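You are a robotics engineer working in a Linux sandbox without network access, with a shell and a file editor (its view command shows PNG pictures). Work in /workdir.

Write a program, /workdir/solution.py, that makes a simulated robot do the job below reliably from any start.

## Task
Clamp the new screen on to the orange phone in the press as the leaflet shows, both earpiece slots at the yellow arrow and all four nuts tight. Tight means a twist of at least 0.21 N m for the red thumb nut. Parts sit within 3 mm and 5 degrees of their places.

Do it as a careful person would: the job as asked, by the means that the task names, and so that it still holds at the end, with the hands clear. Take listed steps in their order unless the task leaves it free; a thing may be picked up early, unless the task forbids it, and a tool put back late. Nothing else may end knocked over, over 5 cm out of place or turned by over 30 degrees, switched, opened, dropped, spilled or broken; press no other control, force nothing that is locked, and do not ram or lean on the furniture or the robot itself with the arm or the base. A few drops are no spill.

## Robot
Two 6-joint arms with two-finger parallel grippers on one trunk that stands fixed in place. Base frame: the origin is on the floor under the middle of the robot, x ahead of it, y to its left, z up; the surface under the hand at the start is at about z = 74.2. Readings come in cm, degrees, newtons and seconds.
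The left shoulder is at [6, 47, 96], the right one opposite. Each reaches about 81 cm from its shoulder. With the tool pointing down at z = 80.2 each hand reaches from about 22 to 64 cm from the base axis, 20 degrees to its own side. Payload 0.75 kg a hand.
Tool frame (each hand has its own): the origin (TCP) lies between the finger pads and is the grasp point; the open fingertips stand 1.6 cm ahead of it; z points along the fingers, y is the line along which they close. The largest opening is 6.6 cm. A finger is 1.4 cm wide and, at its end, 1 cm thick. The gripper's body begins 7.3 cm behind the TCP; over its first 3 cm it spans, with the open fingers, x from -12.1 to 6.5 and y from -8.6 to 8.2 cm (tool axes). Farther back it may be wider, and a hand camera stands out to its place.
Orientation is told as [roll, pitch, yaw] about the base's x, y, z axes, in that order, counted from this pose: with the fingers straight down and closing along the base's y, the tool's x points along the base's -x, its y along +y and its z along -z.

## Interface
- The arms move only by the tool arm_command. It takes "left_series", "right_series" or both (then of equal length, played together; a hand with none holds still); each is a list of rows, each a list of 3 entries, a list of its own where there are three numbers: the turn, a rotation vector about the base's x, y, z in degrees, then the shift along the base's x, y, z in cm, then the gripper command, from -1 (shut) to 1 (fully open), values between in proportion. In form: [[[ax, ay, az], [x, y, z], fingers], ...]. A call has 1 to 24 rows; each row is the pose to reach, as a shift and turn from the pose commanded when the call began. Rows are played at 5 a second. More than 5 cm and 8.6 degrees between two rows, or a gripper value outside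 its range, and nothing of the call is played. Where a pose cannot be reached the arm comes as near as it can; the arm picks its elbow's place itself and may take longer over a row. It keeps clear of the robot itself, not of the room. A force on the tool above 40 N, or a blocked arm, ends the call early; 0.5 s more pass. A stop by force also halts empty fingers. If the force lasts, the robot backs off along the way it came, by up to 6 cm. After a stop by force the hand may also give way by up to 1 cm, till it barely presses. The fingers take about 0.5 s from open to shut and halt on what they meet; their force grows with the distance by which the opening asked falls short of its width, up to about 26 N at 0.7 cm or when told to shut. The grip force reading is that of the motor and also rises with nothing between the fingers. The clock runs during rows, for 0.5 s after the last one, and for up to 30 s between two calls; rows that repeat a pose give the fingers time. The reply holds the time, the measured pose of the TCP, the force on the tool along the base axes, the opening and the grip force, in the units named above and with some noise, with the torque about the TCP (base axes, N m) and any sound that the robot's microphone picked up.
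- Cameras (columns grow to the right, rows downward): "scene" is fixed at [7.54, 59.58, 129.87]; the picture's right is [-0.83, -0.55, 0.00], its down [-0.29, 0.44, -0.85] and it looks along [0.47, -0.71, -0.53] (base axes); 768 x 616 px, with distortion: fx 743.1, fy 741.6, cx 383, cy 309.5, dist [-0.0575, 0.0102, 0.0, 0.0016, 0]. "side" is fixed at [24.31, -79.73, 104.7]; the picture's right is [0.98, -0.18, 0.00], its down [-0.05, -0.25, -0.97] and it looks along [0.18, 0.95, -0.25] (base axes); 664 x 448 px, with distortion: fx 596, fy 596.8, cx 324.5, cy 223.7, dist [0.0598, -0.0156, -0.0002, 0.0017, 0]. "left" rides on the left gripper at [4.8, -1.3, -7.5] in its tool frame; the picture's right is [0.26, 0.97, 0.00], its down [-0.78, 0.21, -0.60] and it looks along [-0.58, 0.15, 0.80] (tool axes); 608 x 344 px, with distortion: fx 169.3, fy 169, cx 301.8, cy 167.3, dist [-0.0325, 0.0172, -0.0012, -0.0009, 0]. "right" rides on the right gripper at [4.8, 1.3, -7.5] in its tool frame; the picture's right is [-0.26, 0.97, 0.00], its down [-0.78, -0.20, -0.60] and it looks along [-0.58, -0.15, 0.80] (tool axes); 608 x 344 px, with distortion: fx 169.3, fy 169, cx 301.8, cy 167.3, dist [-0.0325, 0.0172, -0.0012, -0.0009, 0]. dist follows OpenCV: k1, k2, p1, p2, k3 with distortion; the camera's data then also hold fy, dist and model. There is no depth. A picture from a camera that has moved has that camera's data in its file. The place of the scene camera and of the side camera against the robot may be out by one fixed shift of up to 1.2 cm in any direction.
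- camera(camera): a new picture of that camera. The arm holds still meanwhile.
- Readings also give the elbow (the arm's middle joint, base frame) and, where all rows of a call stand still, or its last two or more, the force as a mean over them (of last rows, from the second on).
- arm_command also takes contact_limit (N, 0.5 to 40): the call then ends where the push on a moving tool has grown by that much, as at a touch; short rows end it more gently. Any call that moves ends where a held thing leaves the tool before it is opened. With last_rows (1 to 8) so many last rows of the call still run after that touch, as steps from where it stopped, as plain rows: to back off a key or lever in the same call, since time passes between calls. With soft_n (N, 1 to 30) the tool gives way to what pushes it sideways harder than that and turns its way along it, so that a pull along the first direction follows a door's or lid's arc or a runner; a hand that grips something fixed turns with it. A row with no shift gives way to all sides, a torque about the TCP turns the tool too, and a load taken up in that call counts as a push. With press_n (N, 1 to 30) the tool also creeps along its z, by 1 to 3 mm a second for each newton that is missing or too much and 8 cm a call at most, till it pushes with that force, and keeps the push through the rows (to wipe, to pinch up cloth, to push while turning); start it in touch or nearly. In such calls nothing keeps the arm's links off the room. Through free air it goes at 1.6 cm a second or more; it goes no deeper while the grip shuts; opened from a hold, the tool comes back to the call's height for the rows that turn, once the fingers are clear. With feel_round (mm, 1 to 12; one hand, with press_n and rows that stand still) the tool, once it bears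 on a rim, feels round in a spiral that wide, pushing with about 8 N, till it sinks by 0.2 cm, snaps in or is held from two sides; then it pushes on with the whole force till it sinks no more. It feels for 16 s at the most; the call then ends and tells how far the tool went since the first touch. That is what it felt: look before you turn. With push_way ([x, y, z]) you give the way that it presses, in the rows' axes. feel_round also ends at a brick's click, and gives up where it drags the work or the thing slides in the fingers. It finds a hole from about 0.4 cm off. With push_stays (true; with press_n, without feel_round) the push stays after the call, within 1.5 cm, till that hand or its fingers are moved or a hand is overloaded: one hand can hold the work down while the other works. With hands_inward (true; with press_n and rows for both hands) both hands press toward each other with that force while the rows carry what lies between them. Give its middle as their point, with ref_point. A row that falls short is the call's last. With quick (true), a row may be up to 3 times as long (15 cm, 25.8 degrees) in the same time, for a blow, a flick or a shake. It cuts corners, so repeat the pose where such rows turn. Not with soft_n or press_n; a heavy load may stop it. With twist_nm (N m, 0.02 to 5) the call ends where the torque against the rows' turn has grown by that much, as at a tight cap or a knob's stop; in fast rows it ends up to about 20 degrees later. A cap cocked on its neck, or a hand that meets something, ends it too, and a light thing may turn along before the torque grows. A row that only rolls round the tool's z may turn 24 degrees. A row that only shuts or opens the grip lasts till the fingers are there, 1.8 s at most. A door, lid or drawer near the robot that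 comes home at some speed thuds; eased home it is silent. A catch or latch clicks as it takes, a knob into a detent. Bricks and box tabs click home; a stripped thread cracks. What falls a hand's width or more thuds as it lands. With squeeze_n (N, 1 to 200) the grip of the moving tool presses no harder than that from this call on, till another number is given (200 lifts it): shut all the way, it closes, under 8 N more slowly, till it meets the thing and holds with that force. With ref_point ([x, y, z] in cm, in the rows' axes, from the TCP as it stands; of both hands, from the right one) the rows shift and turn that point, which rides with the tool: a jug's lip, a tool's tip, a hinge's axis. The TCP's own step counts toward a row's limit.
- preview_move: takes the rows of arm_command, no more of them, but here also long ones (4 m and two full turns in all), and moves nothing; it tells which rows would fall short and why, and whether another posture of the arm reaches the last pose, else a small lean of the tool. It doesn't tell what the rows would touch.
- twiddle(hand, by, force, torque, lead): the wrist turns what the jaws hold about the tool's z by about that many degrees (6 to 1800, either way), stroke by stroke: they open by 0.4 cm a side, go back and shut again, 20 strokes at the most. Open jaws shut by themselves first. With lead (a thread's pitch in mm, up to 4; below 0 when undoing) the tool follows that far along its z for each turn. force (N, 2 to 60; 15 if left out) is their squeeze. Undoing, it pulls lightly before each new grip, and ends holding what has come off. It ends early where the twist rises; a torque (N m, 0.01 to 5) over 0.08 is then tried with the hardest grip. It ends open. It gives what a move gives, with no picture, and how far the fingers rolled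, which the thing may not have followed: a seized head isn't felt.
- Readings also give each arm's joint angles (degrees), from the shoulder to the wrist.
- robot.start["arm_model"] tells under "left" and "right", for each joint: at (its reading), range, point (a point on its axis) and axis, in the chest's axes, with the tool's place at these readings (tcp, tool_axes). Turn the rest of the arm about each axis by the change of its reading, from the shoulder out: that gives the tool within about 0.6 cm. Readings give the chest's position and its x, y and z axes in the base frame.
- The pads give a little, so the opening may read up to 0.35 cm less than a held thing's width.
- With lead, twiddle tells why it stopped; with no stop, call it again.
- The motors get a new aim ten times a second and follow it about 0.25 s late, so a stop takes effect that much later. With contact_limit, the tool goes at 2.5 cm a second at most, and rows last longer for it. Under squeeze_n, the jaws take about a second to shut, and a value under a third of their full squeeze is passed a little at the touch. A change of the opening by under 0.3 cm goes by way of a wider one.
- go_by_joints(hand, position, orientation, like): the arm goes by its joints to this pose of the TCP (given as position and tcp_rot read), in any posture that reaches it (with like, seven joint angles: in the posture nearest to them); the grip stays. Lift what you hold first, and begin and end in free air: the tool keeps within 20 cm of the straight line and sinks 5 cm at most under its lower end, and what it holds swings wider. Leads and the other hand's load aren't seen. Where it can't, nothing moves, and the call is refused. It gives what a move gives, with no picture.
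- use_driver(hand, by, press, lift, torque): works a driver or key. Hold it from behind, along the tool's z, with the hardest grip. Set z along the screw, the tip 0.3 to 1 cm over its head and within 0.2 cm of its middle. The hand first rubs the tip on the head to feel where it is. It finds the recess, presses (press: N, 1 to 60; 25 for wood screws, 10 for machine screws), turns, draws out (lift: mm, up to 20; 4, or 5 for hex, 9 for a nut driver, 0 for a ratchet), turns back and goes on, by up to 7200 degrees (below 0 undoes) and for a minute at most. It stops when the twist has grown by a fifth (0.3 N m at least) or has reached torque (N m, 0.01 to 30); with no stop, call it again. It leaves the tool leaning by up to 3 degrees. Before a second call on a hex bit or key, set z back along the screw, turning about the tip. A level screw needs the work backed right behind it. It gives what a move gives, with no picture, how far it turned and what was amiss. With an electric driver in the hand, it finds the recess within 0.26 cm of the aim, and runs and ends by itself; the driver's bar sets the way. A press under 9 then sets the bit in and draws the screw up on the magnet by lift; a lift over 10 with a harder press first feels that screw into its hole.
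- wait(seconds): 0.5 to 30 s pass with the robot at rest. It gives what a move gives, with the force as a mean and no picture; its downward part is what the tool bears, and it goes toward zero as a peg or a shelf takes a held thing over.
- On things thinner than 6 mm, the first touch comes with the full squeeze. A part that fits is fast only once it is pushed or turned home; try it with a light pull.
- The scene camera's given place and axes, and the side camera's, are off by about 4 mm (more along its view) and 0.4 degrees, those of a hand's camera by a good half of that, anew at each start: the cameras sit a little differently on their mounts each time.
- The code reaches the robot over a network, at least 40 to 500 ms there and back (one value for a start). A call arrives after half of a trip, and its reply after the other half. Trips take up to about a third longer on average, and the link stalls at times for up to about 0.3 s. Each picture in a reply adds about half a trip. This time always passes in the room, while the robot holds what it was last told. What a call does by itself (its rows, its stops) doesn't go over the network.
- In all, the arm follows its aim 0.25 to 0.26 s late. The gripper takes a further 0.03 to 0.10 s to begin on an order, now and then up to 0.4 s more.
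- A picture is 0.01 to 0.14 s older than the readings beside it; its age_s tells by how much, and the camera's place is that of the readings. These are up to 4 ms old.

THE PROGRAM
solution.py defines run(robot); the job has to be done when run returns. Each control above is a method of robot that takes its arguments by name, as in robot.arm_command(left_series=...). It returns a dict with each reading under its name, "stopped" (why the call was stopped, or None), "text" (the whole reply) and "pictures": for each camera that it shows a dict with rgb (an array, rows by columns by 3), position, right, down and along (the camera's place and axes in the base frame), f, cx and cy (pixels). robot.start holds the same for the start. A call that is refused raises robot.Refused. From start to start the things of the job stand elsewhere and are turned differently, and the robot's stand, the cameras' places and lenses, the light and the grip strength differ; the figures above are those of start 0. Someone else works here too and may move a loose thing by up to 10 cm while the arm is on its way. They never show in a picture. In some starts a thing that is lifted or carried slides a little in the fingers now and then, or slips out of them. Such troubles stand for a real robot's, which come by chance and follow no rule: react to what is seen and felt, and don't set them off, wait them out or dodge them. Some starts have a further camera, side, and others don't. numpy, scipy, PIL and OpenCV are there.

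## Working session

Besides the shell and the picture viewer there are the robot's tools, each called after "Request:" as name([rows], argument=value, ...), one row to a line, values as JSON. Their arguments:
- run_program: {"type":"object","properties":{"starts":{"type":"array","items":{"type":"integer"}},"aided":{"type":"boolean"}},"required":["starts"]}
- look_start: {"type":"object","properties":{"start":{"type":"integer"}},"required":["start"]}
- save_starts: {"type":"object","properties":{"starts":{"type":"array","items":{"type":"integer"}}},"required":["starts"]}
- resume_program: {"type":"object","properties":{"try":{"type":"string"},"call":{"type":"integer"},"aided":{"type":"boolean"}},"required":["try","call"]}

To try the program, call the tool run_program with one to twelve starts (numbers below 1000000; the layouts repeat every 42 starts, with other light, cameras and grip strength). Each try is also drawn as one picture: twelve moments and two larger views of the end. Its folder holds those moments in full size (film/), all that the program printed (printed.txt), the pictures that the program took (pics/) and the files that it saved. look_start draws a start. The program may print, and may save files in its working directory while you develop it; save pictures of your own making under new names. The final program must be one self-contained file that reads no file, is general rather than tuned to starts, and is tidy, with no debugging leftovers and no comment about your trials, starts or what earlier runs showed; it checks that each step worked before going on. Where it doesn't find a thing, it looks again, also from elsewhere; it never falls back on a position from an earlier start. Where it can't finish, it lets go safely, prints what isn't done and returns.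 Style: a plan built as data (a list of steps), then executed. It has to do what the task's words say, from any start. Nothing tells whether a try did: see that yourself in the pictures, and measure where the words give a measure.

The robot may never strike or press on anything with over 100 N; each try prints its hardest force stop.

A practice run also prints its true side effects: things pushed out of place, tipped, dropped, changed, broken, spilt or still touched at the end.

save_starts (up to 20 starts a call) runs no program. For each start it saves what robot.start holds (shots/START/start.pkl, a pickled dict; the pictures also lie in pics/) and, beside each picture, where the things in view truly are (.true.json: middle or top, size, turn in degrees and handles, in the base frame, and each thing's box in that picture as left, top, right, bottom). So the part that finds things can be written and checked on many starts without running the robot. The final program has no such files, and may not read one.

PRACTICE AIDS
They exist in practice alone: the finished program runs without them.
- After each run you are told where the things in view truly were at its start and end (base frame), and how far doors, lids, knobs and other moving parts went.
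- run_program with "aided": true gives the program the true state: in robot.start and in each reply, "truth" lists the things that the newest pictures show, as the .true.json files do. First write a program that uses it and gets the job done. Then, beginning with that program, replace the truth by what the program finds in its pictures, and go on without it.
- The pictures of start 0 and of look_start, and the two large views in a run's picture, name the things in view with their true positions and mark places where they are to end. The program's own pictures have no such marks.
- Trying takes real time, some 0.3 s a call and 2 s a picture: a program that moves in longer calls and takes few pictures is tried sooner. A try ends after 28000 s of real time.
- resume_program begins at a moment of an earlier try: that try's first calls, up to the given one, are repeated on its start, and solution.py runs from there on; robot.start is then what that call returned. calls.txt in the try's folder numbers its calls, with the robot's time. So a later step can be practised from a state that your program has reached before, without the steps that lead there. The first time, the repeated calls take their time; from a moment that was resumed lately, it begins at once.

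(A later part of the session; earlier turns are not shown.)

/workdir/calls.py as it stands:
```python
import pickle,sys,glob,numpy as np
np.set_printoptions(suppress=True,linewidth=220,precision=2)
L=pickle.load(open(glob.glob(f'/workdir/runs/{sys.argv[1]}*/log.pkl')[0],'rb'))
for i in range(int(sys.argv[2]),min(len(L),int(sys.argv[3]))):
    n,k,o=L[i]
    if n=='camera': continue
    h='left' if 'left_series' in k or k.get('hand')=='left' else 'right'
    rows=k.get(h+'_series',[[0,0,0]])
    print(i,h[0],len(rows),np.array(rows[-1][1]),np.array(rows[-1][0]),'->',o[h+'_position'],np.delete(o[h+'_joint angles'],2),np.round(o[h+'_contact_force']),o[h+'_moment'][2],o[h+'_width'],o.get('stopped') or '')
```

Request:
run_program(starts=[33,35,36,37,38,40,41], aided=true)

```text
start 33: the program ran to its end; ended at 1951 s after 1078 calls; force stops 0; side effects: none; picture: runs/040_start33/film.png
truly, at the start (base frame, cm): screen press middle [48.0, 9.5, 76.5], turned -86.0 degrees; orange phone middle [42.3, 38.5, 74.6], turned -103.0 degrees; new phone screen middle [59.0, 30.2, 75.6], turned 118.0 degrees; clear press plate middle [62.8, 7.1, 76.0], turned -90.0 degrees; red thumb nut middle [50.9, -4.2, 75.0], turned -101.0 degrees; red thumb nut middle [48.4, -13.5, 75.0], turned 30.0 degrees; red thumb nut middle [55.9, -10.9, 75.0], turned 180.0 degrees; red thumb nut middle [57.6, -20.7, 74.8], turned 34.0 degrees; yellow cloth middle [38.2, -44.7, 75.8]; screen rest middle [59.0, 30.2, 74.8], turned -62.0 degrees; new port board middle [44.0, 52.0, 75.6], turned 0.0 degrees; board rest middle [44.0, 52.0, 74.8], turned -90.0 degrees
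truly, at the end (base frame, cm): screen press middle [45.9, 11.0, 76.5], turned -81.0 degrees; orange phone middle [45.9, 11.0, 76.4], turned -82.0 degrees; new phone screen middle [45.8, 11.0, 76.8], turned -82.0 degrees; clear press plate middle [45.8, 11.0, 78.8], turned -81.0 degrees; red thumb nut middle [49.5, 16.6, 78.9], turned -91.0 degrees; red thumb nut middle [51.0, 6.7, 78.9], turned 63.0 degrees; red thumb nut middle [42.3, 5.4, 78.9], turned 99.0 degrees; red thumb nut middle [40.8, 15.3, 78.9], turned 42.0 degrees; yellow cloth middle [38.2, -44.7, 75.8]; new port board middle [44.0, 52.0, 75.6], turned 0.0 degrees; board rest middle [44.0, 52.0, 74.8], turned -90.0 degrees; blue tray middle [60.5, -45.5, 75.5], turned -90.0 degrees; screen rest middle [59.0, 30.2, 74.8], turned -62.0 degrees; yellow scrap tray middle [60.5, 52.0, 75.1], turned -90.0 degrees
the nut 3 is not where it was
the left arm was stopped: stopped in row 21 (left hand): the
the nut 2 is not where it was
the nut 2 is not where it was
Done.

start 35: the program ran to its end; ended at 1411 s after 905 calls; force stops 0; side effects: none; picture: runs/040_start35/film.png
truly, at the start (base frame, cm): screen press middle [40.2, 0.2, 76.5], turned -58.0 degrees; orange phone middle [37.4, 21.2, 74.6], turned 164.0 degrees; new phone screen middle [51.7, 22.1, 75.6], turned 64.0 degrees; clear press plate middle [57.3, -3.0, 76.0], turned -90.0 degrees; red thumb nut middle [41.0, -21.3, 75.0], turned 18.0 degrees; red thumb nut middle [31.7, -14.5, 75.0], turned -77.0 degrees; red thumb nut middle [52.3, -14.1, 75.0], turned 174.0 degrees; red thumb nut middle [53.9, -28.1, 75.0], turned 145.0 degrees; press leaflet middle [74.5, -6.9, 87.3], turned -90.0 degrees; yellow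 cloth middle [33.2, -54.7, 75.8]; screen rest middle [51.7, 22.1, 74.8], turned -116.0 degrees; blue tray middle [55.5, -55.5, 75.5], turned -90.0 degrees
truly, at the end (base frame, cm): screen press middle [39.6, -0.5, 76.5], turned -63.0 degrees; orange phone middle [39.6, -0.5, 76.4], turned -63.0 degrees; new phone screen middle [39.6, -0.5, 76.8], turned -63.0 degrees; clear press plate middle [39.6, -0.5, 78.8], turned -63.0 degrees; red thumb nut middle [45.8, -2.9, 78.9], turned 147.0 degrees; red thumb nut middle [33.4, 2.0, 78.9], turned 103.0 degrees; red thumb nut middle [37.9, -6.9, 78.9], turned 69.0 degrees; red thumb nut middle [41.2, 6.0, 78.9], turned 155.0 degrees; new port board middle [39.0, 42.0, 75.6], turned 0.0 degrees; board rest middle [39.0, 42.0, 74.8], turned -90.0 degrees; yellow cloth middle [33.2, -54.7, 75.8]; yellow scrap tray middle [55.5, 42.0, 75.1], turned -90.0 degrees; screen rest middle [51.7, 22.1, 74.8], turned -116.0 degrees; blue tray middle [55.5, -55.5, 75.5], turned -90.0 degrees
Done.

start 36: the program ran to its end; ended at 1597 s after 1046 calls; force stops 1, the hardest at 40 N; side effects: none; picture: runs/040_start36/film.png
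truly, at the start (base frame, cm): screen press middle [39.8, 4.3, 76.5], turned -87.0 degrees; orange phone middle [41.8, 33.1, 74.6], turned 12.0 degrees; new phone screen middle [54.2, 23.7, 75.6], turned 100.0 degrees; clear press plate middle [55.8, 1.8, 76.0], turned -106.0 degrees; red thumb nut middle [35.6, -9.1, 75.0], turned -35.0 degrees; red thumb nut middle [38.5, -25.4, 74.8], turned 14.0 degrees; red thumb nut middle [41.7, -12.9, 75.0], turned 137.0 degrees; red thumb nut middle [52.1, -21.7, 75.0], turned -133.0 degrees; screen rest middle [54.2, 23.7, 74.8], turned -80.0 degrees; new port board middle [39.0, 47.0, 75.6], turned 0.0 degrees; board rest middle [39.0, 47.0, 74.8], turned -90.0 degrees; yellow cloth middle [33.2, -49.7, 75.8]
truly, at the end (base frame, cm): screen press middle [34.0, 5.9, 76.5], turned -115.0 degrees; orange phone middle [34.1, 6.0, 76.4], turned -115.0 degrees; new phone screen middle [34.1, 5.9, 76.8], turned -115.0 degrees; clear press plate middle [34.0, 6.0, 78.8], turned -115.0 degrees; red thumb nut middle [32.2, 12.4, 78.9], turned -158.0 degrees; red thumb nut middle [35.9, -0.5, 78.9], turned 107.0 degrees; red thumb nut middle [40.2, 8.6, 78.9], turned 4.0 degrees; red thumb nut middle [27.9, 3.3, 78.9], turned 12.0 degrees; yellow cloth middle [33.2, -49.7, 75.8]; new port board middle [39.0, 47.0, 75.6], turned 0.0 degrees; board rest middle [39.0, 47.0, 74.8], turned -90.0 degrees; yellow scrap tray middle [55.5, 47.0, 75.1], turned -90.0 degrees; blue tray middle [55.5, -50.5, 75.5], turned -90.0 degrees; screen rest middle [54.2, 23.7, 74.8], turned -80.0 degrees; burnt port board middle [58.0, 60.0, 74.4], turned -10.0 degrees
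the right arm was stopped: stopped in row 3 (right hand): th
Done.

start 37: the program ran to its end; ended at 1664 s after 996 calls; force stops 0; side effects: none; picture: runs/040_start37/film.png
truly, at the start (base frame, cm): screen press middle [42.4, 8.0, 76.5], turned -88.0 degrees; orange phone middle [46.5, 30.9, 74.6], turned 85.0 degrees; new phone screen middle [57.4, 17.6, 75.6], turned 80.0 degrees; clear press plate middle [56.3, 2.3, 76.0], turned -91.0 degrees; red thumb nut middle [35.2, -9.5, 75.0], turned 100.0 degrees; red thumb nut middle [55.1, -15.2, 75.0], turned -78.0 degrees; red thumb nut middle [52.6, -10.1, 75.0], turned 71.0 degrees; red thumb nut middle [50.6, -23.6, 75.0], turned -111.0 degrees; screen rest middle [57.4, 17.6, 74.8], turned -100.0 degrees; new port board middle [39.0, 47.0, 75.6], turned 0.0 degrees; board rest middle [39.0, 47.0, 74.8], turned -90.0 degrees; yellow scrap tray middle [55.5, 47.0, 75.1], turned -90.0 degrees; press leaflet middle [74.9, 4.0, 87.3], turned -90.0 degrees
truly, at the end (base frame, cm): screen press middle [42.2, 8.0, 76.5], turned -87.0 degrees; orange phone middle [42.1, 8.0, 76.4], turned -87.0 degrees; new phone screen middle [42.1, 8.0, 76.8], turned -87.0 degrees; clear press plate middle [42.2, 8.1, 78.8], turned -87.0 degrees; red thumb nut middle [46.9, 3.3, 78.9], turned 100.0 degrees; red thumb nut middle [46.2, 13.3, 78.9], turned -36.0 degrees; red thumb nut middle [38.1, 2.8, 78.9], turned 56.0 degrees; red thumb nut middle [37.5, 12.8, 78.9], turned 157.0 degrees; yellow cloth middle [33.2, -49.7, 75.8]; new port board middle [39.0, 47.0, 75.6], turned 0.0 degrees; board rest middle [39.0, 47.0, 74.8], turned -90.0 degrees; yellow scrap tray middle [55.5, 47.0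, 75.1], turned -90.0 degrees; blue tray middle [55.5, -50.5, 75.5], turned -90.0 degrees; burnt port board middle [58.0, 60.0, 74.4], turned -10.0 degrees; screen rest middle [57.4, 17.6, 74.8], turned -100.0 degrees
the screen cannot be seated as it is held
the left arm was stopped: stopped in row 2 (left hand): the 
Done.

start 38: the program ran to its end; ended at 1667 s after 870 calls; force stops 0; side effects: none; picture: runs/040_start38/film.png
truly, at the start (base frame, cm): screen press middle [43.5, -7.2, 76.5], turned -91.0 degrees; orange phone middle [40.1, 9.1, 74.6], turned 8.0 degrees; new phone screen middle [52.1, 19.0, 75.6], turned 92.0 degrees; clear press plate middle [57.3, -10.6, 76.0], turned -93.0 degrees; red thumb nut middle [42.7, -23.6, 75.0], turned 54.0 degrees; red thumb nut middle [41.7, -34.4, 75.0], turned 50.0 degrees; red thumb nut middle [50.0, -21.0, 75.0], turned 99.0 degrees; red thumb nut middle [61.4, -29.6, 75.0], turned 131.0 degrees; screen rest middle [52.1, 19.0, 74.8], turned -88.0 degrees; new port board middle [39.0, 37.0, 75.6], turned 0.0 degrees; board rest middle [39.0, 37.0, 74.8], turned -90.0 degrees; yellow cloth middle [33.2, -59.7, 75.8]
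truly, at the end (base frame, cm): screen press middle [42.6, -7.7, 76.5], turned -89.0 degrees; orange phone middle [42.6, -7.7, 76.4], turned -89.0 degrees; new phone screen middle [42.5, -7.7, 76.8], turned -89.0 degrees; clear press plate middle [42.6, -7.7, 78.8], turned -89.0 degrees; red thumb nut middle [38.1, -2.8, 78.9], turned -67.0 degrees; red thumb nut middle [46.9, -2.6, 78.9], turned 134.0 degrees; red thumb nut middle [47.1, -12.6, 78.9], turned 50.0 degrees; red thumb nut middle [38.3, -12.8, 78.9], turned -101.0 degrees; new port board middle [39.0, 37.0, 75.6], turned 0.0 degrees; board rest middle [39.0, 37.0, 74.8], turned -90.0 degrees; yellow cloth middle [33.2, -59.7, 75.8]; yellow scrap tray middle [55.5, 37.0, 75.1], turned -90.0 degrees; screen rest middle [52.1, 19.0, 74.8], turned -88.0 degrees; blue tray middle [55.5, -60.5, 75.5], turned -90.0 degrees
Done.

start 40: the program ran to its end; ended at 1499 s after 863 calls; force stops 0; side effects: none; picture: runs/040_start40/film.png
truly, at the start (base frame, cm): screen press middle [46.5, 12.6, 76.5], turned -76.0 degrees; orange phone middle [46.4, 34.4, 74.6], turned -164.0 degrees; new phone screen middle [63.5, 25.7, 75.6], turned 95.0 degrees; clear press plate middle [62.4, 8.7, 76.0], turned -93.0 degrees; red thumb nut middle [43.7, -4.0, 75.0], turned -157.0 degrees; red thumb nut middle [44.5, -19.3, 75.0], turned -127.0 degrees; red thumb nut middle [47.8, -9.7, 75.0], turned -133.0 degrees; red thumb nut middle [50.2, -16.3, 75.0], turned -37.0 degrees; new port board middle [44.0, 52.0, 75.6], turned 0.0 degrees; screen rest middle [63.5, 25.7, 74.8], turned -85.0 degrees; board rest middle [44.0, 52.0, 74.8], turned -90.0 degrees
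truly, at the end (base frame, cm): screen press middle [46.0, 12.7, 76.5], turned -76.0 degrees; orange phone middle [46.1, 12.7, 76.4], turned -76.0 degrees; new phone screen middle [46.1, 12.7, 76.8], turned -76.0 degrees; clear press plate middle [46.1, 12.7, 78.8], turned -76.0 degrees; red thumb nut middle [51.5, 8.9, 78.9], turned -140.0 degrees; red thumb nut middle [43.0, 6.8, 78.9], turned 154.0 degrees; red thumb nut middle [40.6, 16.5, 78.9], turned 63.0 degrees; red thumb nut middle [49.1, 18.6, 78.9], turned -9.0 degrees; yellow cloth middle [38.2, -44.7, 75.8]; new port board middle [44.0, 52.0, 75.6], turned 0.0 degrees; board rest middle [44.0, 52.0, 74.8], turned -90.0 degrees; blue tray middle [60.5, -45.5, 75.5], turned -90.0 degrees; yellow scrap tray middle [60.5, 52.0, 75.1], turned -90.0 degrees; screen rest middle [63.5, 25.7, 74.8], turned -85.0 degrees
Done.

start 41: the program ran to its end; ended at 1501 s after 817 calls; force stops 0; side effects: none; picture: runs/040_start41/film.png
truly, at the start (base frame, cm): screen press middle [38.8, -4.6, 76.5], turned -85.0 degrees; orange phone middle [36.9, 19.3, 74.6], turned 55.0 degrees; new phone screen middle [51.7, 14.0, 75.6], turned 69.0 degrees; clear press plate middle [56.0, -6.7, 76.0], turned -95.0 degrees; red thumb nut middle [39.6, -20.6, 75.0], turned -17.0 degrees; red thumb nut middle [36.6, -26.5, 75.0], turned 137.0 degrees; red thumb nut middle [55.2, -18.1, 75.0], turned 97.0 degrees; red thumb nut middle [43.0, -26.2, 75.0], turned -8.0 degrees; screen rest middle [51.7, 14.0, 74.8], turned -111.0 degrees
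truly, at the end (base frame, cm): screen press middle [37.6, -4.4, 76.5], turned -87.0 degrees; orange phone middle [37.6, -4.5, 76.4], turned -87.0 degrees; new phone screen middle [37.6, -4.5, 76.8], turned -87.0 degrees; clear press plate middle [37.6, -4.5, 78.8], turned -87.0 degrees; red thumb nut middle [42.3, -9.2, 78.9], turned -119.0 degrees; red thumb nut middle [32.9, 0.3, 78.9], turned -12.0 degrees; red thumb nut middle [41.7, 0.8, 78.9], turned -22.0 degrees; red thumb nut middle [33.5, -9.7, 78.9], turned 46.0 degrees; new port board middle [39.0, 37.0, 75.6], turned 0.0 degrees; board rest middle [39.0, 37.0, 74.8], turned -90.0 degrees; yellow cloth middle [33.2, -59.7, 75.8]; yellow scrap tray middle [55.5, 37.0, 75.1], turned -90.0 degrees; burnt port board middle [58.0, 50.0, 74.4], turned -10.0 degrees; blue tray middle [55.5, -60.5, 75.5], turned -90.0 degrees; screen rest middle [51.7, 14.0, 74.8], turned -111.0 degrees
the phone hangs too low in the fingers
the left arm was stopped: stopped in row 8 (left hand): the 
the left arm was stopped: stopped in row 17 (left hand): the
the screen lies the other way round
the nut 1 is not where it was
Done.
```

```bash
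cd /workdir; for s in 33 35 36 37 38 40 41; do echo == $s; W=130 ./sm 040_start$s NOTHING | grep -v TROUBLE; done; grep '  tight\|  twist\|stroke\|TROUBLE\|REGAIN' runs/040_start36/log.txt | sed 's/  */ /g; s/ G [0-9.]*//' | cut -c1-135 | tail -75
```

```text
== 33
#0 0s #16 41s #42 85s #67 134s #88 171s #241 452s #337 657s #463 915s #534 1066s #600 1177s  fails 16
CHECK 3 lean 0 0.60:1
CHECK 2 lean 0 0.22:0 0.31:0 0.27:0 0.05:0 0.16:0 0.48:0 0.66:0
CHECK 1 lean 0 0.24:0 0.15:0 0.19:0 0.49:0 0.74:0
CHECK 0 lean -15 0.47:1 0.45:2 0.39:2 0.36:2 0.30:2 0.14:2 0.23:2 0.41:2 0.38:2 0.46:3 0.50:3 0.51:4
== 35
#0 0s #16 35s #42 77s #66 111s #101 173s #216 387s #286 506s #358 637s #427 766s #491 861s  fails 5
CHECK 3 lean 0 0.45:0 0.41:1 0.30:1 0.33:1 0.26:1 0.19:1 0.03:1 0.20:1 0.49:2 0.60:4
CHECK 2 lean 0 0.34:0 0.39:0 0.30:0 0.25:0 0.19:0 0.16:0 0.17:0 0.46:0 0.69:1
CHECK 1 lean 0 0.22:0 0.24:0 0.15:0 0.07:0 0.08:0 0.41:0 0.46:2 0.54:5
CHECK 0 lean -10 0.50:0 0.54:0 0.59:1
== 36
#0 0s #16 39s #48 88s #74 133s #101 179s #229 408s #299 532s #406 725s #472 849s #574 998s  fails 8
CHECK 3 lean 0 0.30:0 0.34:0 0.25:0 0.07:0 0.09:0 0.08:0 0.33:0 0.70:0
CHECK 2 lean 0 0.26:-1 0.62:-1
CHECK 1 lean 0 0.29:1 0.20:1 0.19:1 0.13:1 0.01:1 0.09:1 0.38:1 0.53:1 0.63:1
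CHECK 0 lean 0 0.33:0 0.23:0 0.18:0 -0.02:0 0.00:0 0.21:0 0.41:0 0.63:1
== 37
#0 0s #16 41s #43 86s #108 201s #134 240s #243 462s #318 613s #404 791s #475 927s #547 1040s  fails 4
CHECK 3 lean 0 0.36:1 0.42:1 0.27:1 0.16:1 0.14:1 0.02:1 -0.03:1 0.22:2 0.50:2 0.60:4
CHECK 2 lean 0 0.01:0 0.32:0 0.58:0
CHECK 1 lean 0 0.38:0 0.35:0 0.24:1 0.17:1 0.13:1 0.07:1 0.08:1 0.08:1 0.38:1 0.64:1
CHECK 0 lean -10 0.36:0 0.33:0 0.28:0 0.18:0 0.19:1 0.09:1 -0.12:0 0.19:0 0.22:0 0.34:1 0.06:3 0.11:8
== 38
#0 0s #16 43s #42 100s #91 198s #115 243s #184 389s #250 536s #387 818s #463 988s #508 1067s  fails 1
CHECK 3 lean 0 0.22:0 0.23:0 0.12:0 0.35:1 0.40:1 0.46:3 0.49:4 0.47:5
CHECK 2 lean -15 0.44:0 0.33:0 0.32:0 0.29:0 0.28:0 0.19:0 0.13:0 -0.04:0 0.13:0 0.30:1 0.41:1 0.45:1
CHECK 1 lean 0 0.47:0 0.50:0 0.45:1 0.40:1 0.25:1 0.27:1 0.07:1 0.03:1 0.34:1 0.63:1
CHECK 0 lean 0 0.59:1
== 40
#0 0s #16 40s #44 87s #73 135s #97 180s #203 413s #304 622s #394 804s #468 947s #521 1026s  fails 2
CHECK 3 lean 0 0.56:0
CHECK 2 lean 0 0.47:0 0.38:0 0.40:0 0.30:0 0.28:0 0.13:0 0.14:0 0.55:0 0.71:1
CHECK 1 lean 0 0.46:0 0.48:1 0.40:1 0.34:2 0.31:2 0.28:2 0.19:2 0.08:2 0.24:2 0.47:3 0.76:5
CHECK 0 lean 0 0.17:0 0.03:0 0.32:0 0.50:1 0.63:4
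== 41
#0 0s #16 38s #71 144s #130 270s #153 309s #224 445s #310 608s #427 867s #498 1002s #536 1065s  fails 5
CHECK 3 lean 0 0.17:0 0.06:0 0.13:0 0.32:0 0.55:3 0.57:6
CHECK 2 lean 0 0.25:0 0.17:0 0.09:0 0.11:0 0.41:0 0.62:0
CHECK 1 lean 0 0.52:0 0.68:3
CHECK 0 lean 0 0.59:1
#137 t=241 twist nut 4 100 z 4.49 Mz 0.10 w 2.54 F [ -8. -12. 1.] P [40.11 4.21] -87.6 
#146 t=256 twist nut 4 100 z 4.44 Mz 0.11 w 2.55 F [-10. -19. 0.] P [40.13 4.2 ] -87.6 
#153 t=268 twist nut 4 100 z 4.39 Mz 0.13 w 2.54 F [-10. -17. 1.] P [40.12 4.19] -87.7 
#160 t=281 twist nut 4 100 z 4.35 Mz 0.13 w 2.55 F [-11. -16. 3.] P [40.11 4.2 ] -87.8 
#167 t=294 twist nut 4 100 z 4.30 Mz 0.13 w 2.56 F [-11. -18. 2.] P [40.07 4.17] -88.1 
#174 t=307 twist nut 4 100 z 4.25 Mz 0.11 w 2.53 F [ -9. -16. 0.] P [40.05 4.14] -88.4 
#181 t=319 twist nut 4 100 z 4.22 Mz 0.14 w 2.54 F [ -9. -18. -1.] P [40.03 4.15] -88.4 
#187 t=331 twist nut 4 100 z 4.18 Mz 0.11 w 2.54 F [-11. -18. 2.] P [40.03 4.15] -88.5 
#193 t=342 twist nut 4 100 z 4.14 Mz 0.12 w 2.55 F [ -9. -16. -1.] P [40.02 4.14] -88.5 
#199 t=354 twist nut 4 100 z 4.10 Mz 0.12 w 2.54 F [ -9. -16. 0.] P [40.01 4.11] -88.6 
#206 t=367 twist nut 4 100 z 4.06 Mz 0.09 w 2.54 F [-10. -18. 1.] P [40.01 4.11] -88.7 
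#215 t=382 twist nut 4 100 z 4.03 Mz 0.14 w 2.56 F [-11. -18. 3.] P [40.01 4.12] -88.7 
#221 t=393 twist nut 4 100 z 3.99 Mz 0.18 w 2.54 F [-10. -16. 0.] P [40. 4.14] -88.7 
#227 t=405 twist nut 4 100 z 3.96 Mz 0.10 w 2.55 F [ -9. -15. 0.] P [40.01 4.11] -88.7 
#256 t=447 stroke left lean 0 sweep 335.00
#268 t=475 twist nut 1 335 z 4.45 Mz 0.15 w 2.55 F [-4. 4. 5.] P [40.03 4.17] -88.5 
#277 t=491 twist nut 1 335 z 4.33 Mz -0.01 w 2.71 F [-3. 3. 7.] P [40.02 4.14] -88.5 
#283 t=504 twist nut 1 335 z 4.21 Mz 0.09 w 2.55 F [-1. -0. -1.] P [40.02 4.13] -88.5 
#291 t=519 twist nut 1 335 z 4.09 Mz 0.13 w 2.55 F [-2. 1. 2.] P [40.02 4.15] -88.5 
#297 t=530 twist nut 1 147 z 3.97 Mz 0.06 w 2.70 F [ 10. -13. -1.] P [40.03 4.16] -88.5 
#319 t=568 TROUBLE screw a nut on to stud 3 : the right arm was stopped: stopped in row 3 (right hand): the force on the tool passed it
#360 t=646 stroke left lean 0 sweep 335.00
#371 t=665 twist nut 2 335 z 4.42 Mz 0.07 w 2.54 F [-4. 3. 4.] P [39.95 4.11] -89.0 
#380 t=681 twist nut 2 335 z 4.30 Mz 0.07 w 2.55 F [-1. 0. 1.] P [39.95 4.11] -89.1 
#388 t=696 twist nut 2 335 z 4.18 Mz 0.09 w 2.56 F [-2. 3. 3.] P [39.91 4.12] -89.0 
#396 t=711 twist nut 2 335 z 4.08 Mz 0.00 w 2.58 F [ 2. -2. 4.] P [39.73 4.26] -87.5 
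#404 t=723 twist nut 2 63 z 3.94 Mz 0.10 w 2.75 F [-1. 2. 0.] P [39.52 4.4 ] -85.7 
#431 t=768 stroke left lean 0 sweep 335.00
#441 t=791 twist nut 3 335 z 4.42 Mz 0.06 w 2.53 F [ 1. -4. 8.] P [39.61 4.52] -85.3 
#448 t=806 twist nut 3 335 z 4.29 Mz -0.02 w 2.55 F [ 7. -12. 4.] P [39.64 4.53] -85.3 
#454 t=818 twist nut 3 335 z 4.17 Mz 0.00 w 2.58 F [ 5. -9. 2.] P [39.6 4.51] -85.3 
#462 t=834 twist nut 3 335 z 4.06 Mz 0.02 w 2.57 F [ 2. -5. 3.] P [39.31 4.68] -87.5 
#470 t=846 twist nut 3 156 z 3.97 Mz 0.06 w 2.54 F [ 8. -14. 1.] P [38.94 4.86] -90.2 
#472 t=849 stroke left lean 0 sweep 335.00
#495 t=882 tight nut 3 179 z 3.92 s0.6 w 2.69 P [38.89 4.93] -90.8 2 2 10 3 0 3 2 2 9 12 6 2 7
#511 t=904 tight nut 3 221 z 3.85 s0.6 w 2.68 P [38.54 4.83] -91.7 2 9 12 6 2 7 3 13 7 7 7 8 8 3
#531 t=932 tight nut 3 335 z 3.80 s0.4 w 2.49 P [38.29 5.04] -94.0 8 3 0 5 5 7 4 0 9 2 2 0 9 1
#550 t=960 tight nut 3 335 z 3.68 s0.2 w 2.58 P [38.07 5.19] -95.8 9 1 5 5 4 4 9 1 7 9 7 10 2 -6
#563 t=978 tight nut 3 126 z 3.56 s0.3 w 2.50 P [37.89 5.35] -97.5 9 1 7 9 7 10 2 -6 11 9 23 16 40 48
#574 t=998 stroke left lean 0 sweep 335.00
#602 t=1034 tight nut 2 335 z 3.92 s0.4 w 2.48 P [37.61 5.47] -100.2 2 3 6 4 2 12 7 3 3 13 9 13 7 6
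#623 t=1064 tight nut 2 335 z 3.83 s0.1 w 2.65 P [37.49 5.61] -99.2 7 6 1 4 11 6 3 -1 -1 -1 -4 -1 5 10
#639 t=1087 tight nut 2 218 z 3.71 s0.4 w 2.51 P [37.54 5.61] -99.0 -1 -4 -1 5 10 -2 9 1 4 6 10 25 45 49
#641 t=1090 stroke left lean 0 sweep 335.00
#668 t=1132 tight nut 1 335 z 3.97 s0.3 w 2.50 P [37.47 5.68] -99.4 1 8 -3 15 10 5 2 3 -3 -3 -1 4 4 15
#688 t=1162 tight nut 1 335 z 3.85 s0.2 w 2.48 P [37.33 5.83] -99.2 12 14 11 4 13 8 3 21 11 21 26 28 36 28
#697 t=1175 tight nut 1 30 z 3.72 s0.2 w 2.49 P [37.21 5.95] -99.4 4 13 8 3 21 11 21 26 28 36 28 7 35 37
#699 t=1178 stroke left lean 0 sweep 335.00
#726 t=1213 tight nut 4 335 z 4.05 s0.5 w 2.49 P [37.01 6.1 ] -99.6 9 8 5 2 5 9 7 2 4 8 4 10 8 6
#739 t=1232 tight nut 4 160 z 3.92 s0.7 w 2.50 P [36.76 6.04] -101.1 7 2 4 8 4 10 8 6 8 11 16 12 7 7
#750 t=1246 tight nut 4 112 z 3.86 s0.7 w 2.64 P [36.39 6.29] -102.7 4 10 8 6 8 11 16 12 7 7 8 9 7 8
#762 t=1262 tight nut 4 112 z 3.79 s0.8 w 2.50 P [36.16 6.22] -104.2 8 11 16 12 7 7 8 9 7 8 10 4 4 3
#776 t=1278 tight nut 4 112 z 3.72 s1.0 w 2.47 P [35.84 6.17] -106.4 7 7 8 9 7 8 10 4 4 3 11 9 9 8
#786 t=1290 tight nut 4 56 z 3.67 s0.7 w 2.54 P [35.51 6.09] -108.8 8 9 7 8 10 4 4 3 11 9 9 8 9 10
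#798 t=1306 tight nut 4 140 z 3.65 s0.9 w 2.66 P [35.17 5.99] -110.9 4 4 3 11 9 9 8 9 10 11 8 5 4 3
#809 t=1320 tight nut 4 112 z 3.60 s1.0 w 2.68 P [34.9 5.98] -112.8 9 9 8 9 10 11 8 5 4 3 7 11 12 38
#818 t=1331 tight nut 4 12 z 3.56 s0.0 w 2.51 P [34.57 5.96] -115.2 8 9 10 11 8 5 4 3 7 11 12 38 30 47
#820 t=1334 stroke left lean 0 sweep 335.00
#844 t=1365 tight nut 3 196 z 3.77 s0.2 w 2.51 P [34.56 5.99] -115.4 8 7 8 10 11 13 12 -2 8 26 29 3 42 46
#846 t=1368 stroke left lean 0 sweep 335.00
#859 t=1391 tight nut 2 10 z 3.71 s0.0 w 2.51 P [34.49 5.93] -115.5 37 78
#861 t=1394 stroke left lean 0 sweep 335.00
#876 t=1412 tight nut 1 35 z 3.70 s0.1 w 2.55 P [34.51 5.92] -115.5 5 9 15 20 25 34 57
#878 t=1416 stroke left lean 0 sweep 335.00
#892 t=1433 tight nut 4 30 z 3.66 s0.1 w 2.48 P [34.46 5.98] -115.5 29 17 9 3 33 63
#894 t=1436 stroke left lean 0 sweep 335.00
#907 t=1453 tight nut 3 30 z 3.74 s0.2 w 2.49 P [34.48 6. ] -115.6 13 2 17 24 38 49
#909 t=1456 stroke left lean 0 sweep 335.00
#919 t=1469 tight nut 2 10 z 3.73 s0.0 w 2.50 P [34.46 5.92] -115.6 34 74
#921 t=1472 stroke left lean 0 sweep 335.00
#936 t=1490 tight nut 1 35 z 3.67 s0.3 w 2.48 P [34.48 5.92] -115.6 27 28 16 0 22 40 58
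#938 t=1492 stroke left lean 0 sweep 335.00
#968 t=1520 stroke left lean 0 sweep 335.00
#986 t=1539 stroke left lean 0 sweep 335.00
#1017 t=1566 stroke left lean 0 sweep 335.00
```

```bash
cd /workdir; python calls.py 040_start36 763 787 | sed 's/  */ /g' | cut -c1-150;  python calls.py 040_start36 512 533 | sed 's/  */ /g' | cut -c1-150
```

```text
763 l 1 [0. 0. 0.] [0. 0. 0.] -> [38.68, 1.52, 80.21] [54. 55.5 49.8 0.9 77.6 50.2] [-7. 10. -1.] 0.04 4.2 
764 l 1 [ 0.36 0.19 -0.86] [0.12 0.59 0.17] -> [39.07, 1.6, 80.02] [53.6 55.7 49.8 0.9 77.1 49.8] [-7. 10. 3.] 0.01 4.2 
765 l 7 [-0.01 0. 0. ] [ 3.91 -1.5 111.92] -> [39.04, 1.66, 79.83] [ 53.6 56.4 48.9 0.9 78. 161.6] [-13. 16. 2.] -0.02 4.21 
767 l 2 [-0.86 -0.89 1.52] [-1.88 -0.91 -2.67] -> [38.19, 1.16, 79.89] [ 54.6 55.5 50.5 1. 76.6 160.4] [ 14. -19. -5.] -0.07 4.18 
769 l 2 [ 0.37 -0.03 0.46] [-0.89 -0.29 0.07] -> [38.31, 1.07, 80.13] [ 54.3 55.2 50.6 1.5 76.3 159.5] [ 7. -11. -6.] -0.03 4.18 
770 l 2 [ 0.03 0.26 -0.12] [ 0.54 -0.21 0.49] -> [38.43, 1.08, 80.32] [ 54.3 54.8 51. 1.3 75.9 159.8] [ 7. -11. -4.] 0.02 4.18 
771 l 2 [-0.42 0.54 -1.77] [1.92 1.46 0.22] -> [38.35, 1.34, 80.29] [ 54.3 54.8 51.1 1.1 76.5 160.2] [-2. 3. 3.] -0.02 4.18 
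772 l 4 [ 0.09 -0.37 0.99] [-0.93 -0.69 -0.27] -> [38.32, 1.43, 80.2] [ 54.3 54.9 51.1 1.1 76.8 160.2] [-8. 14. -0.] -0.02 2.52 
773 l 4 [ 0. 0. -0.] [ -0.63 -0.03 -27.99] -> [38.53, 1.45, 80.22] [ 54.1 54.9 51. 1.1 76.5 132.7] [-3. 5. 1.] 0.11 2.51 
774 l 4 [ 0. 0. -0.] [ -0.63 -0.03 -27.99] -> [38.62, 1.36, 80.23] [ 54.1 54.9 51. 1.1 76.2 104.7] [ 2. -1. 0.] 0.09 2.51 
775 l 4 [ 0. -0. -0.] [ -0.63 -0.03 -27.99] -> [38.51, 1.12, 80.27] [54.3 54.9 50.8 1.2 76.1 77. ] [-5. 6. -4.] 0.09 2.45 
776 l 4 [ 0. -0. -0.] [ -0.63 -0.03 -27.99] -> [38.0, 0.77, 80.29] [54.8 54.9 50.8 1.4 76.1 49. ] [ 6. -12. 0.] 0.08 2.47 
777 l 1 [0. 0. 0.] [0. 0. 0.] -> [38.02, 0.77, 80.27] [54.8 54.9 50.9 1.4 76. 49. ] [ 4. -4. 0.] -0.05 4.22 
778 l 1 [ 0.4 0.27 -0.99] [ 0.87 0.61 -0.36] -> [38.82, 1.47, 79.98] [53.8 56. 49.4 1.4 77.5 47.7] [-12. 16. 1.] 0.06 4.22 
779 l 7 [-0.01 0. 0. ] [ 4.23 -1.97 111.9 ] -> [38.49, 1.26, 79.92] [ 54.2 56.7 48.1 1.1 78.7 159.3] [-13. 16. 2.] -0.05 4.21 
781 l 2 [-1.36 -1.06 1.51] [-2.16 -1.05 -2.65] -> [37.29, 0.61, 79.94] [ 55.6 55.1 51.1 1.1 76.2 158.7] [ 14. -19. -5.] -0.03 4.18 
782 l 2 [0.41 0.45 0.1 ] [-0.22 0.07 0.54] -> [37.68, 1.05, 80.1] [ 55. 54.2 52.6 1.1 75.2 158.3] [ 14. -20. -5.] -0.04 4.18 
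784 l 4 [-0.1 -0.06 -0.33] [ 0.27 -0.21 0.03] -> [37.74, 1.1, 80.15] [ 55. 54.1 52.6 1.1 75.2 158.3] [-0. 0. -1.] 0.01 2.59 
785 l 4 [ 0. 0. -0.] [ -0.51 -0.1 -28. ] -> [37.84, 1.08, 80.14] [ 54.8 54.1 52.7 1.2 75.1 130.9] [-5. 7. -2.] 0.09 2.49 
786 l 4 [ 0. 0. -0.] [ -0.51 -0.1 -28. ] -> [37.38, 0.83, 80.15] [ 55.2 54.4 52.2 1.7 75.7 102.7] [-12. 17. -3.] 0.1 2.54 
512 l 1 [0. 0. 0.] [0. 0. 0.] -> [33.28, 0.95, 79.97] [ 58.8 49.3 62.6 1.7 70.9 -56.8] [ 3. -5. -1.] 0.02 4.18 
513 l 1 [ 0.57 -0.27 0.23] [-0.6 -1.33 -0.37] -> [33.79, 0.92, 80.06] [ 58.5 49.3 62.3 1.1 70.4 -57.4] [-3. 5. -0.] 0.03 4.18 
514 l 12 [-0. 0.01 0. ] [ -1.81 -0.94 -138.65] -> [34.11, 0.77, 80.55] [ 58.3 49.3 61.3 1.1 71.2 163.5] [ 4. -6. -0.] -0.08 4.18 
516 l 3 [-1.02 0.3 0.62] [-0.35 0.68 -2.5 ] -> [33.05, 1.27, 80.22] [ 58.8 48.3 64. 1.7 70.6 161.9] [ 11. -18. -6.] -0.04 4.18 
517 l 2 [ 0.39 0.4 -0.18] [ 0.09 -0.5 0.28] -> [33.21, 1.4, 80.06] [ 58.6 48.2 64.4 1.7 70.1 161.7] [ 10. -17. -5.] 0.07 4.18 
519 l 4 [-0.35 0.16 -0.68] [0.82 0.6 0.07] -> [33.32, 1.49, 80.03] [ 58.5 48.1 64.7 1.6 69.7 161.7] [ 7. -11. 1.] -0.03 2.63 
520 l 4 [ 0. 0. -0.] [ -0.93 0.1 -27.98] -> [33.38, 1.53, 80.02] [ 58.4 48.1 64.7 1.6 69.6 134. ] [ 10. -18. 0.] 0.0 2.63 
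521 l 4 [ 0. 0. -0.] [ -0.93 0.1 -27.98] -> [33.47, 1.5, 80.01] [ 58.3 48. 64.9 1.6 69.2 106.3] [ 10. -15. 0.] 0.05 2.63 
522 l 4 [ 0. -0. -0.] [ -0.93 0.1 -27.98] -> [33.44, 1.48, 80.01] [58.3 48. 65. 1.7 69.2 78. ] [ 8. -12. -1.] 0.05 2.62 
523 l 4 [ 0. -0. -0.] [ -0.93 0.1 -27.98] -> [33.41, 1.42, 80.01] [58.4 47.9 65.1 1.7 69. 50.3] [ 9. -16. 0.] 0.07 2.62 
524 l 4 [ 0. -0. -0.] [ -0.93 0.1 -27.98] -> [33.25, 1.42, 80.01] [58.5 47.9 65.1 1.7 69.2 22.1] [ 8. -12. 0.] 0.04 2.61 
525 l 4 [-0. -0. 0.] [ -0.93 0.1 -27.98] -> [33.13, 1.41, 80.0] [58.7 47.9 65.2 1.7 69.3 -6.3] [ 3. -5. -0.] 0.0 2.61 
526 l 4 [-0. -0. 0.] [ -0.93 0.1 -27.98] -> [33.05, 1.5, 79.98] [ 58.7 47.9 65.2 1.6 69.6 -33.5] [ 8. -12. 0.] 0.09 2.51 
527 l 4 [-0. -0. 0.] [ -0.93 0.1 -27.98] -> [33.03, 1.5, 79.97] [ 58.7 47.8 65.4 1.6 69.3 -61.9] [ 5. -10. -0.] 0.02 2.51 
528 l 4 [-0. 0. 0.] [ -0.93 0.1 -27.98] -> [33.0, 1.53, 79.97] [ 58.7 47.8 65.4 1.6 69.4 -89.8] [-3. 4. 0.] 0.02 2.51 
529 l 4 [-0. 0. 0.] [ -0.93 0.1 -27.98] -> [32.98, 1.6, 79.98] [ 58.7 47.8 65.4 1.6 69.6 -117.8] [-7. 11. 0.] 0.0 2.51 
530 l 4 [-0. 0. 0.] [ -0.93 0.1 -27.98] -> [32.98, 1.62, 79.98] [ 58.7 47.8 65.4 1.5 69.6 -145.7] [-2. 4. -1.] 0.09 2.49 
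531 l 4 [0. 0. 0.] [ -0.9 0.1 -26.98] -> [33.0, 1.64, 79.96] [ 58.7 47.8 65.5 1.5 69.6 -172.5] [ 9. -16. 1.] 0.01 2.49 
532 l 1 [0. 0. 0.] [0. 0. 0.] -> [33.02, 1.62, 79.96] [ 58.7 47.8 65.5 1.4 69.4 -172.5] [ 4. -6. 0.] 0.04 4.18 
```

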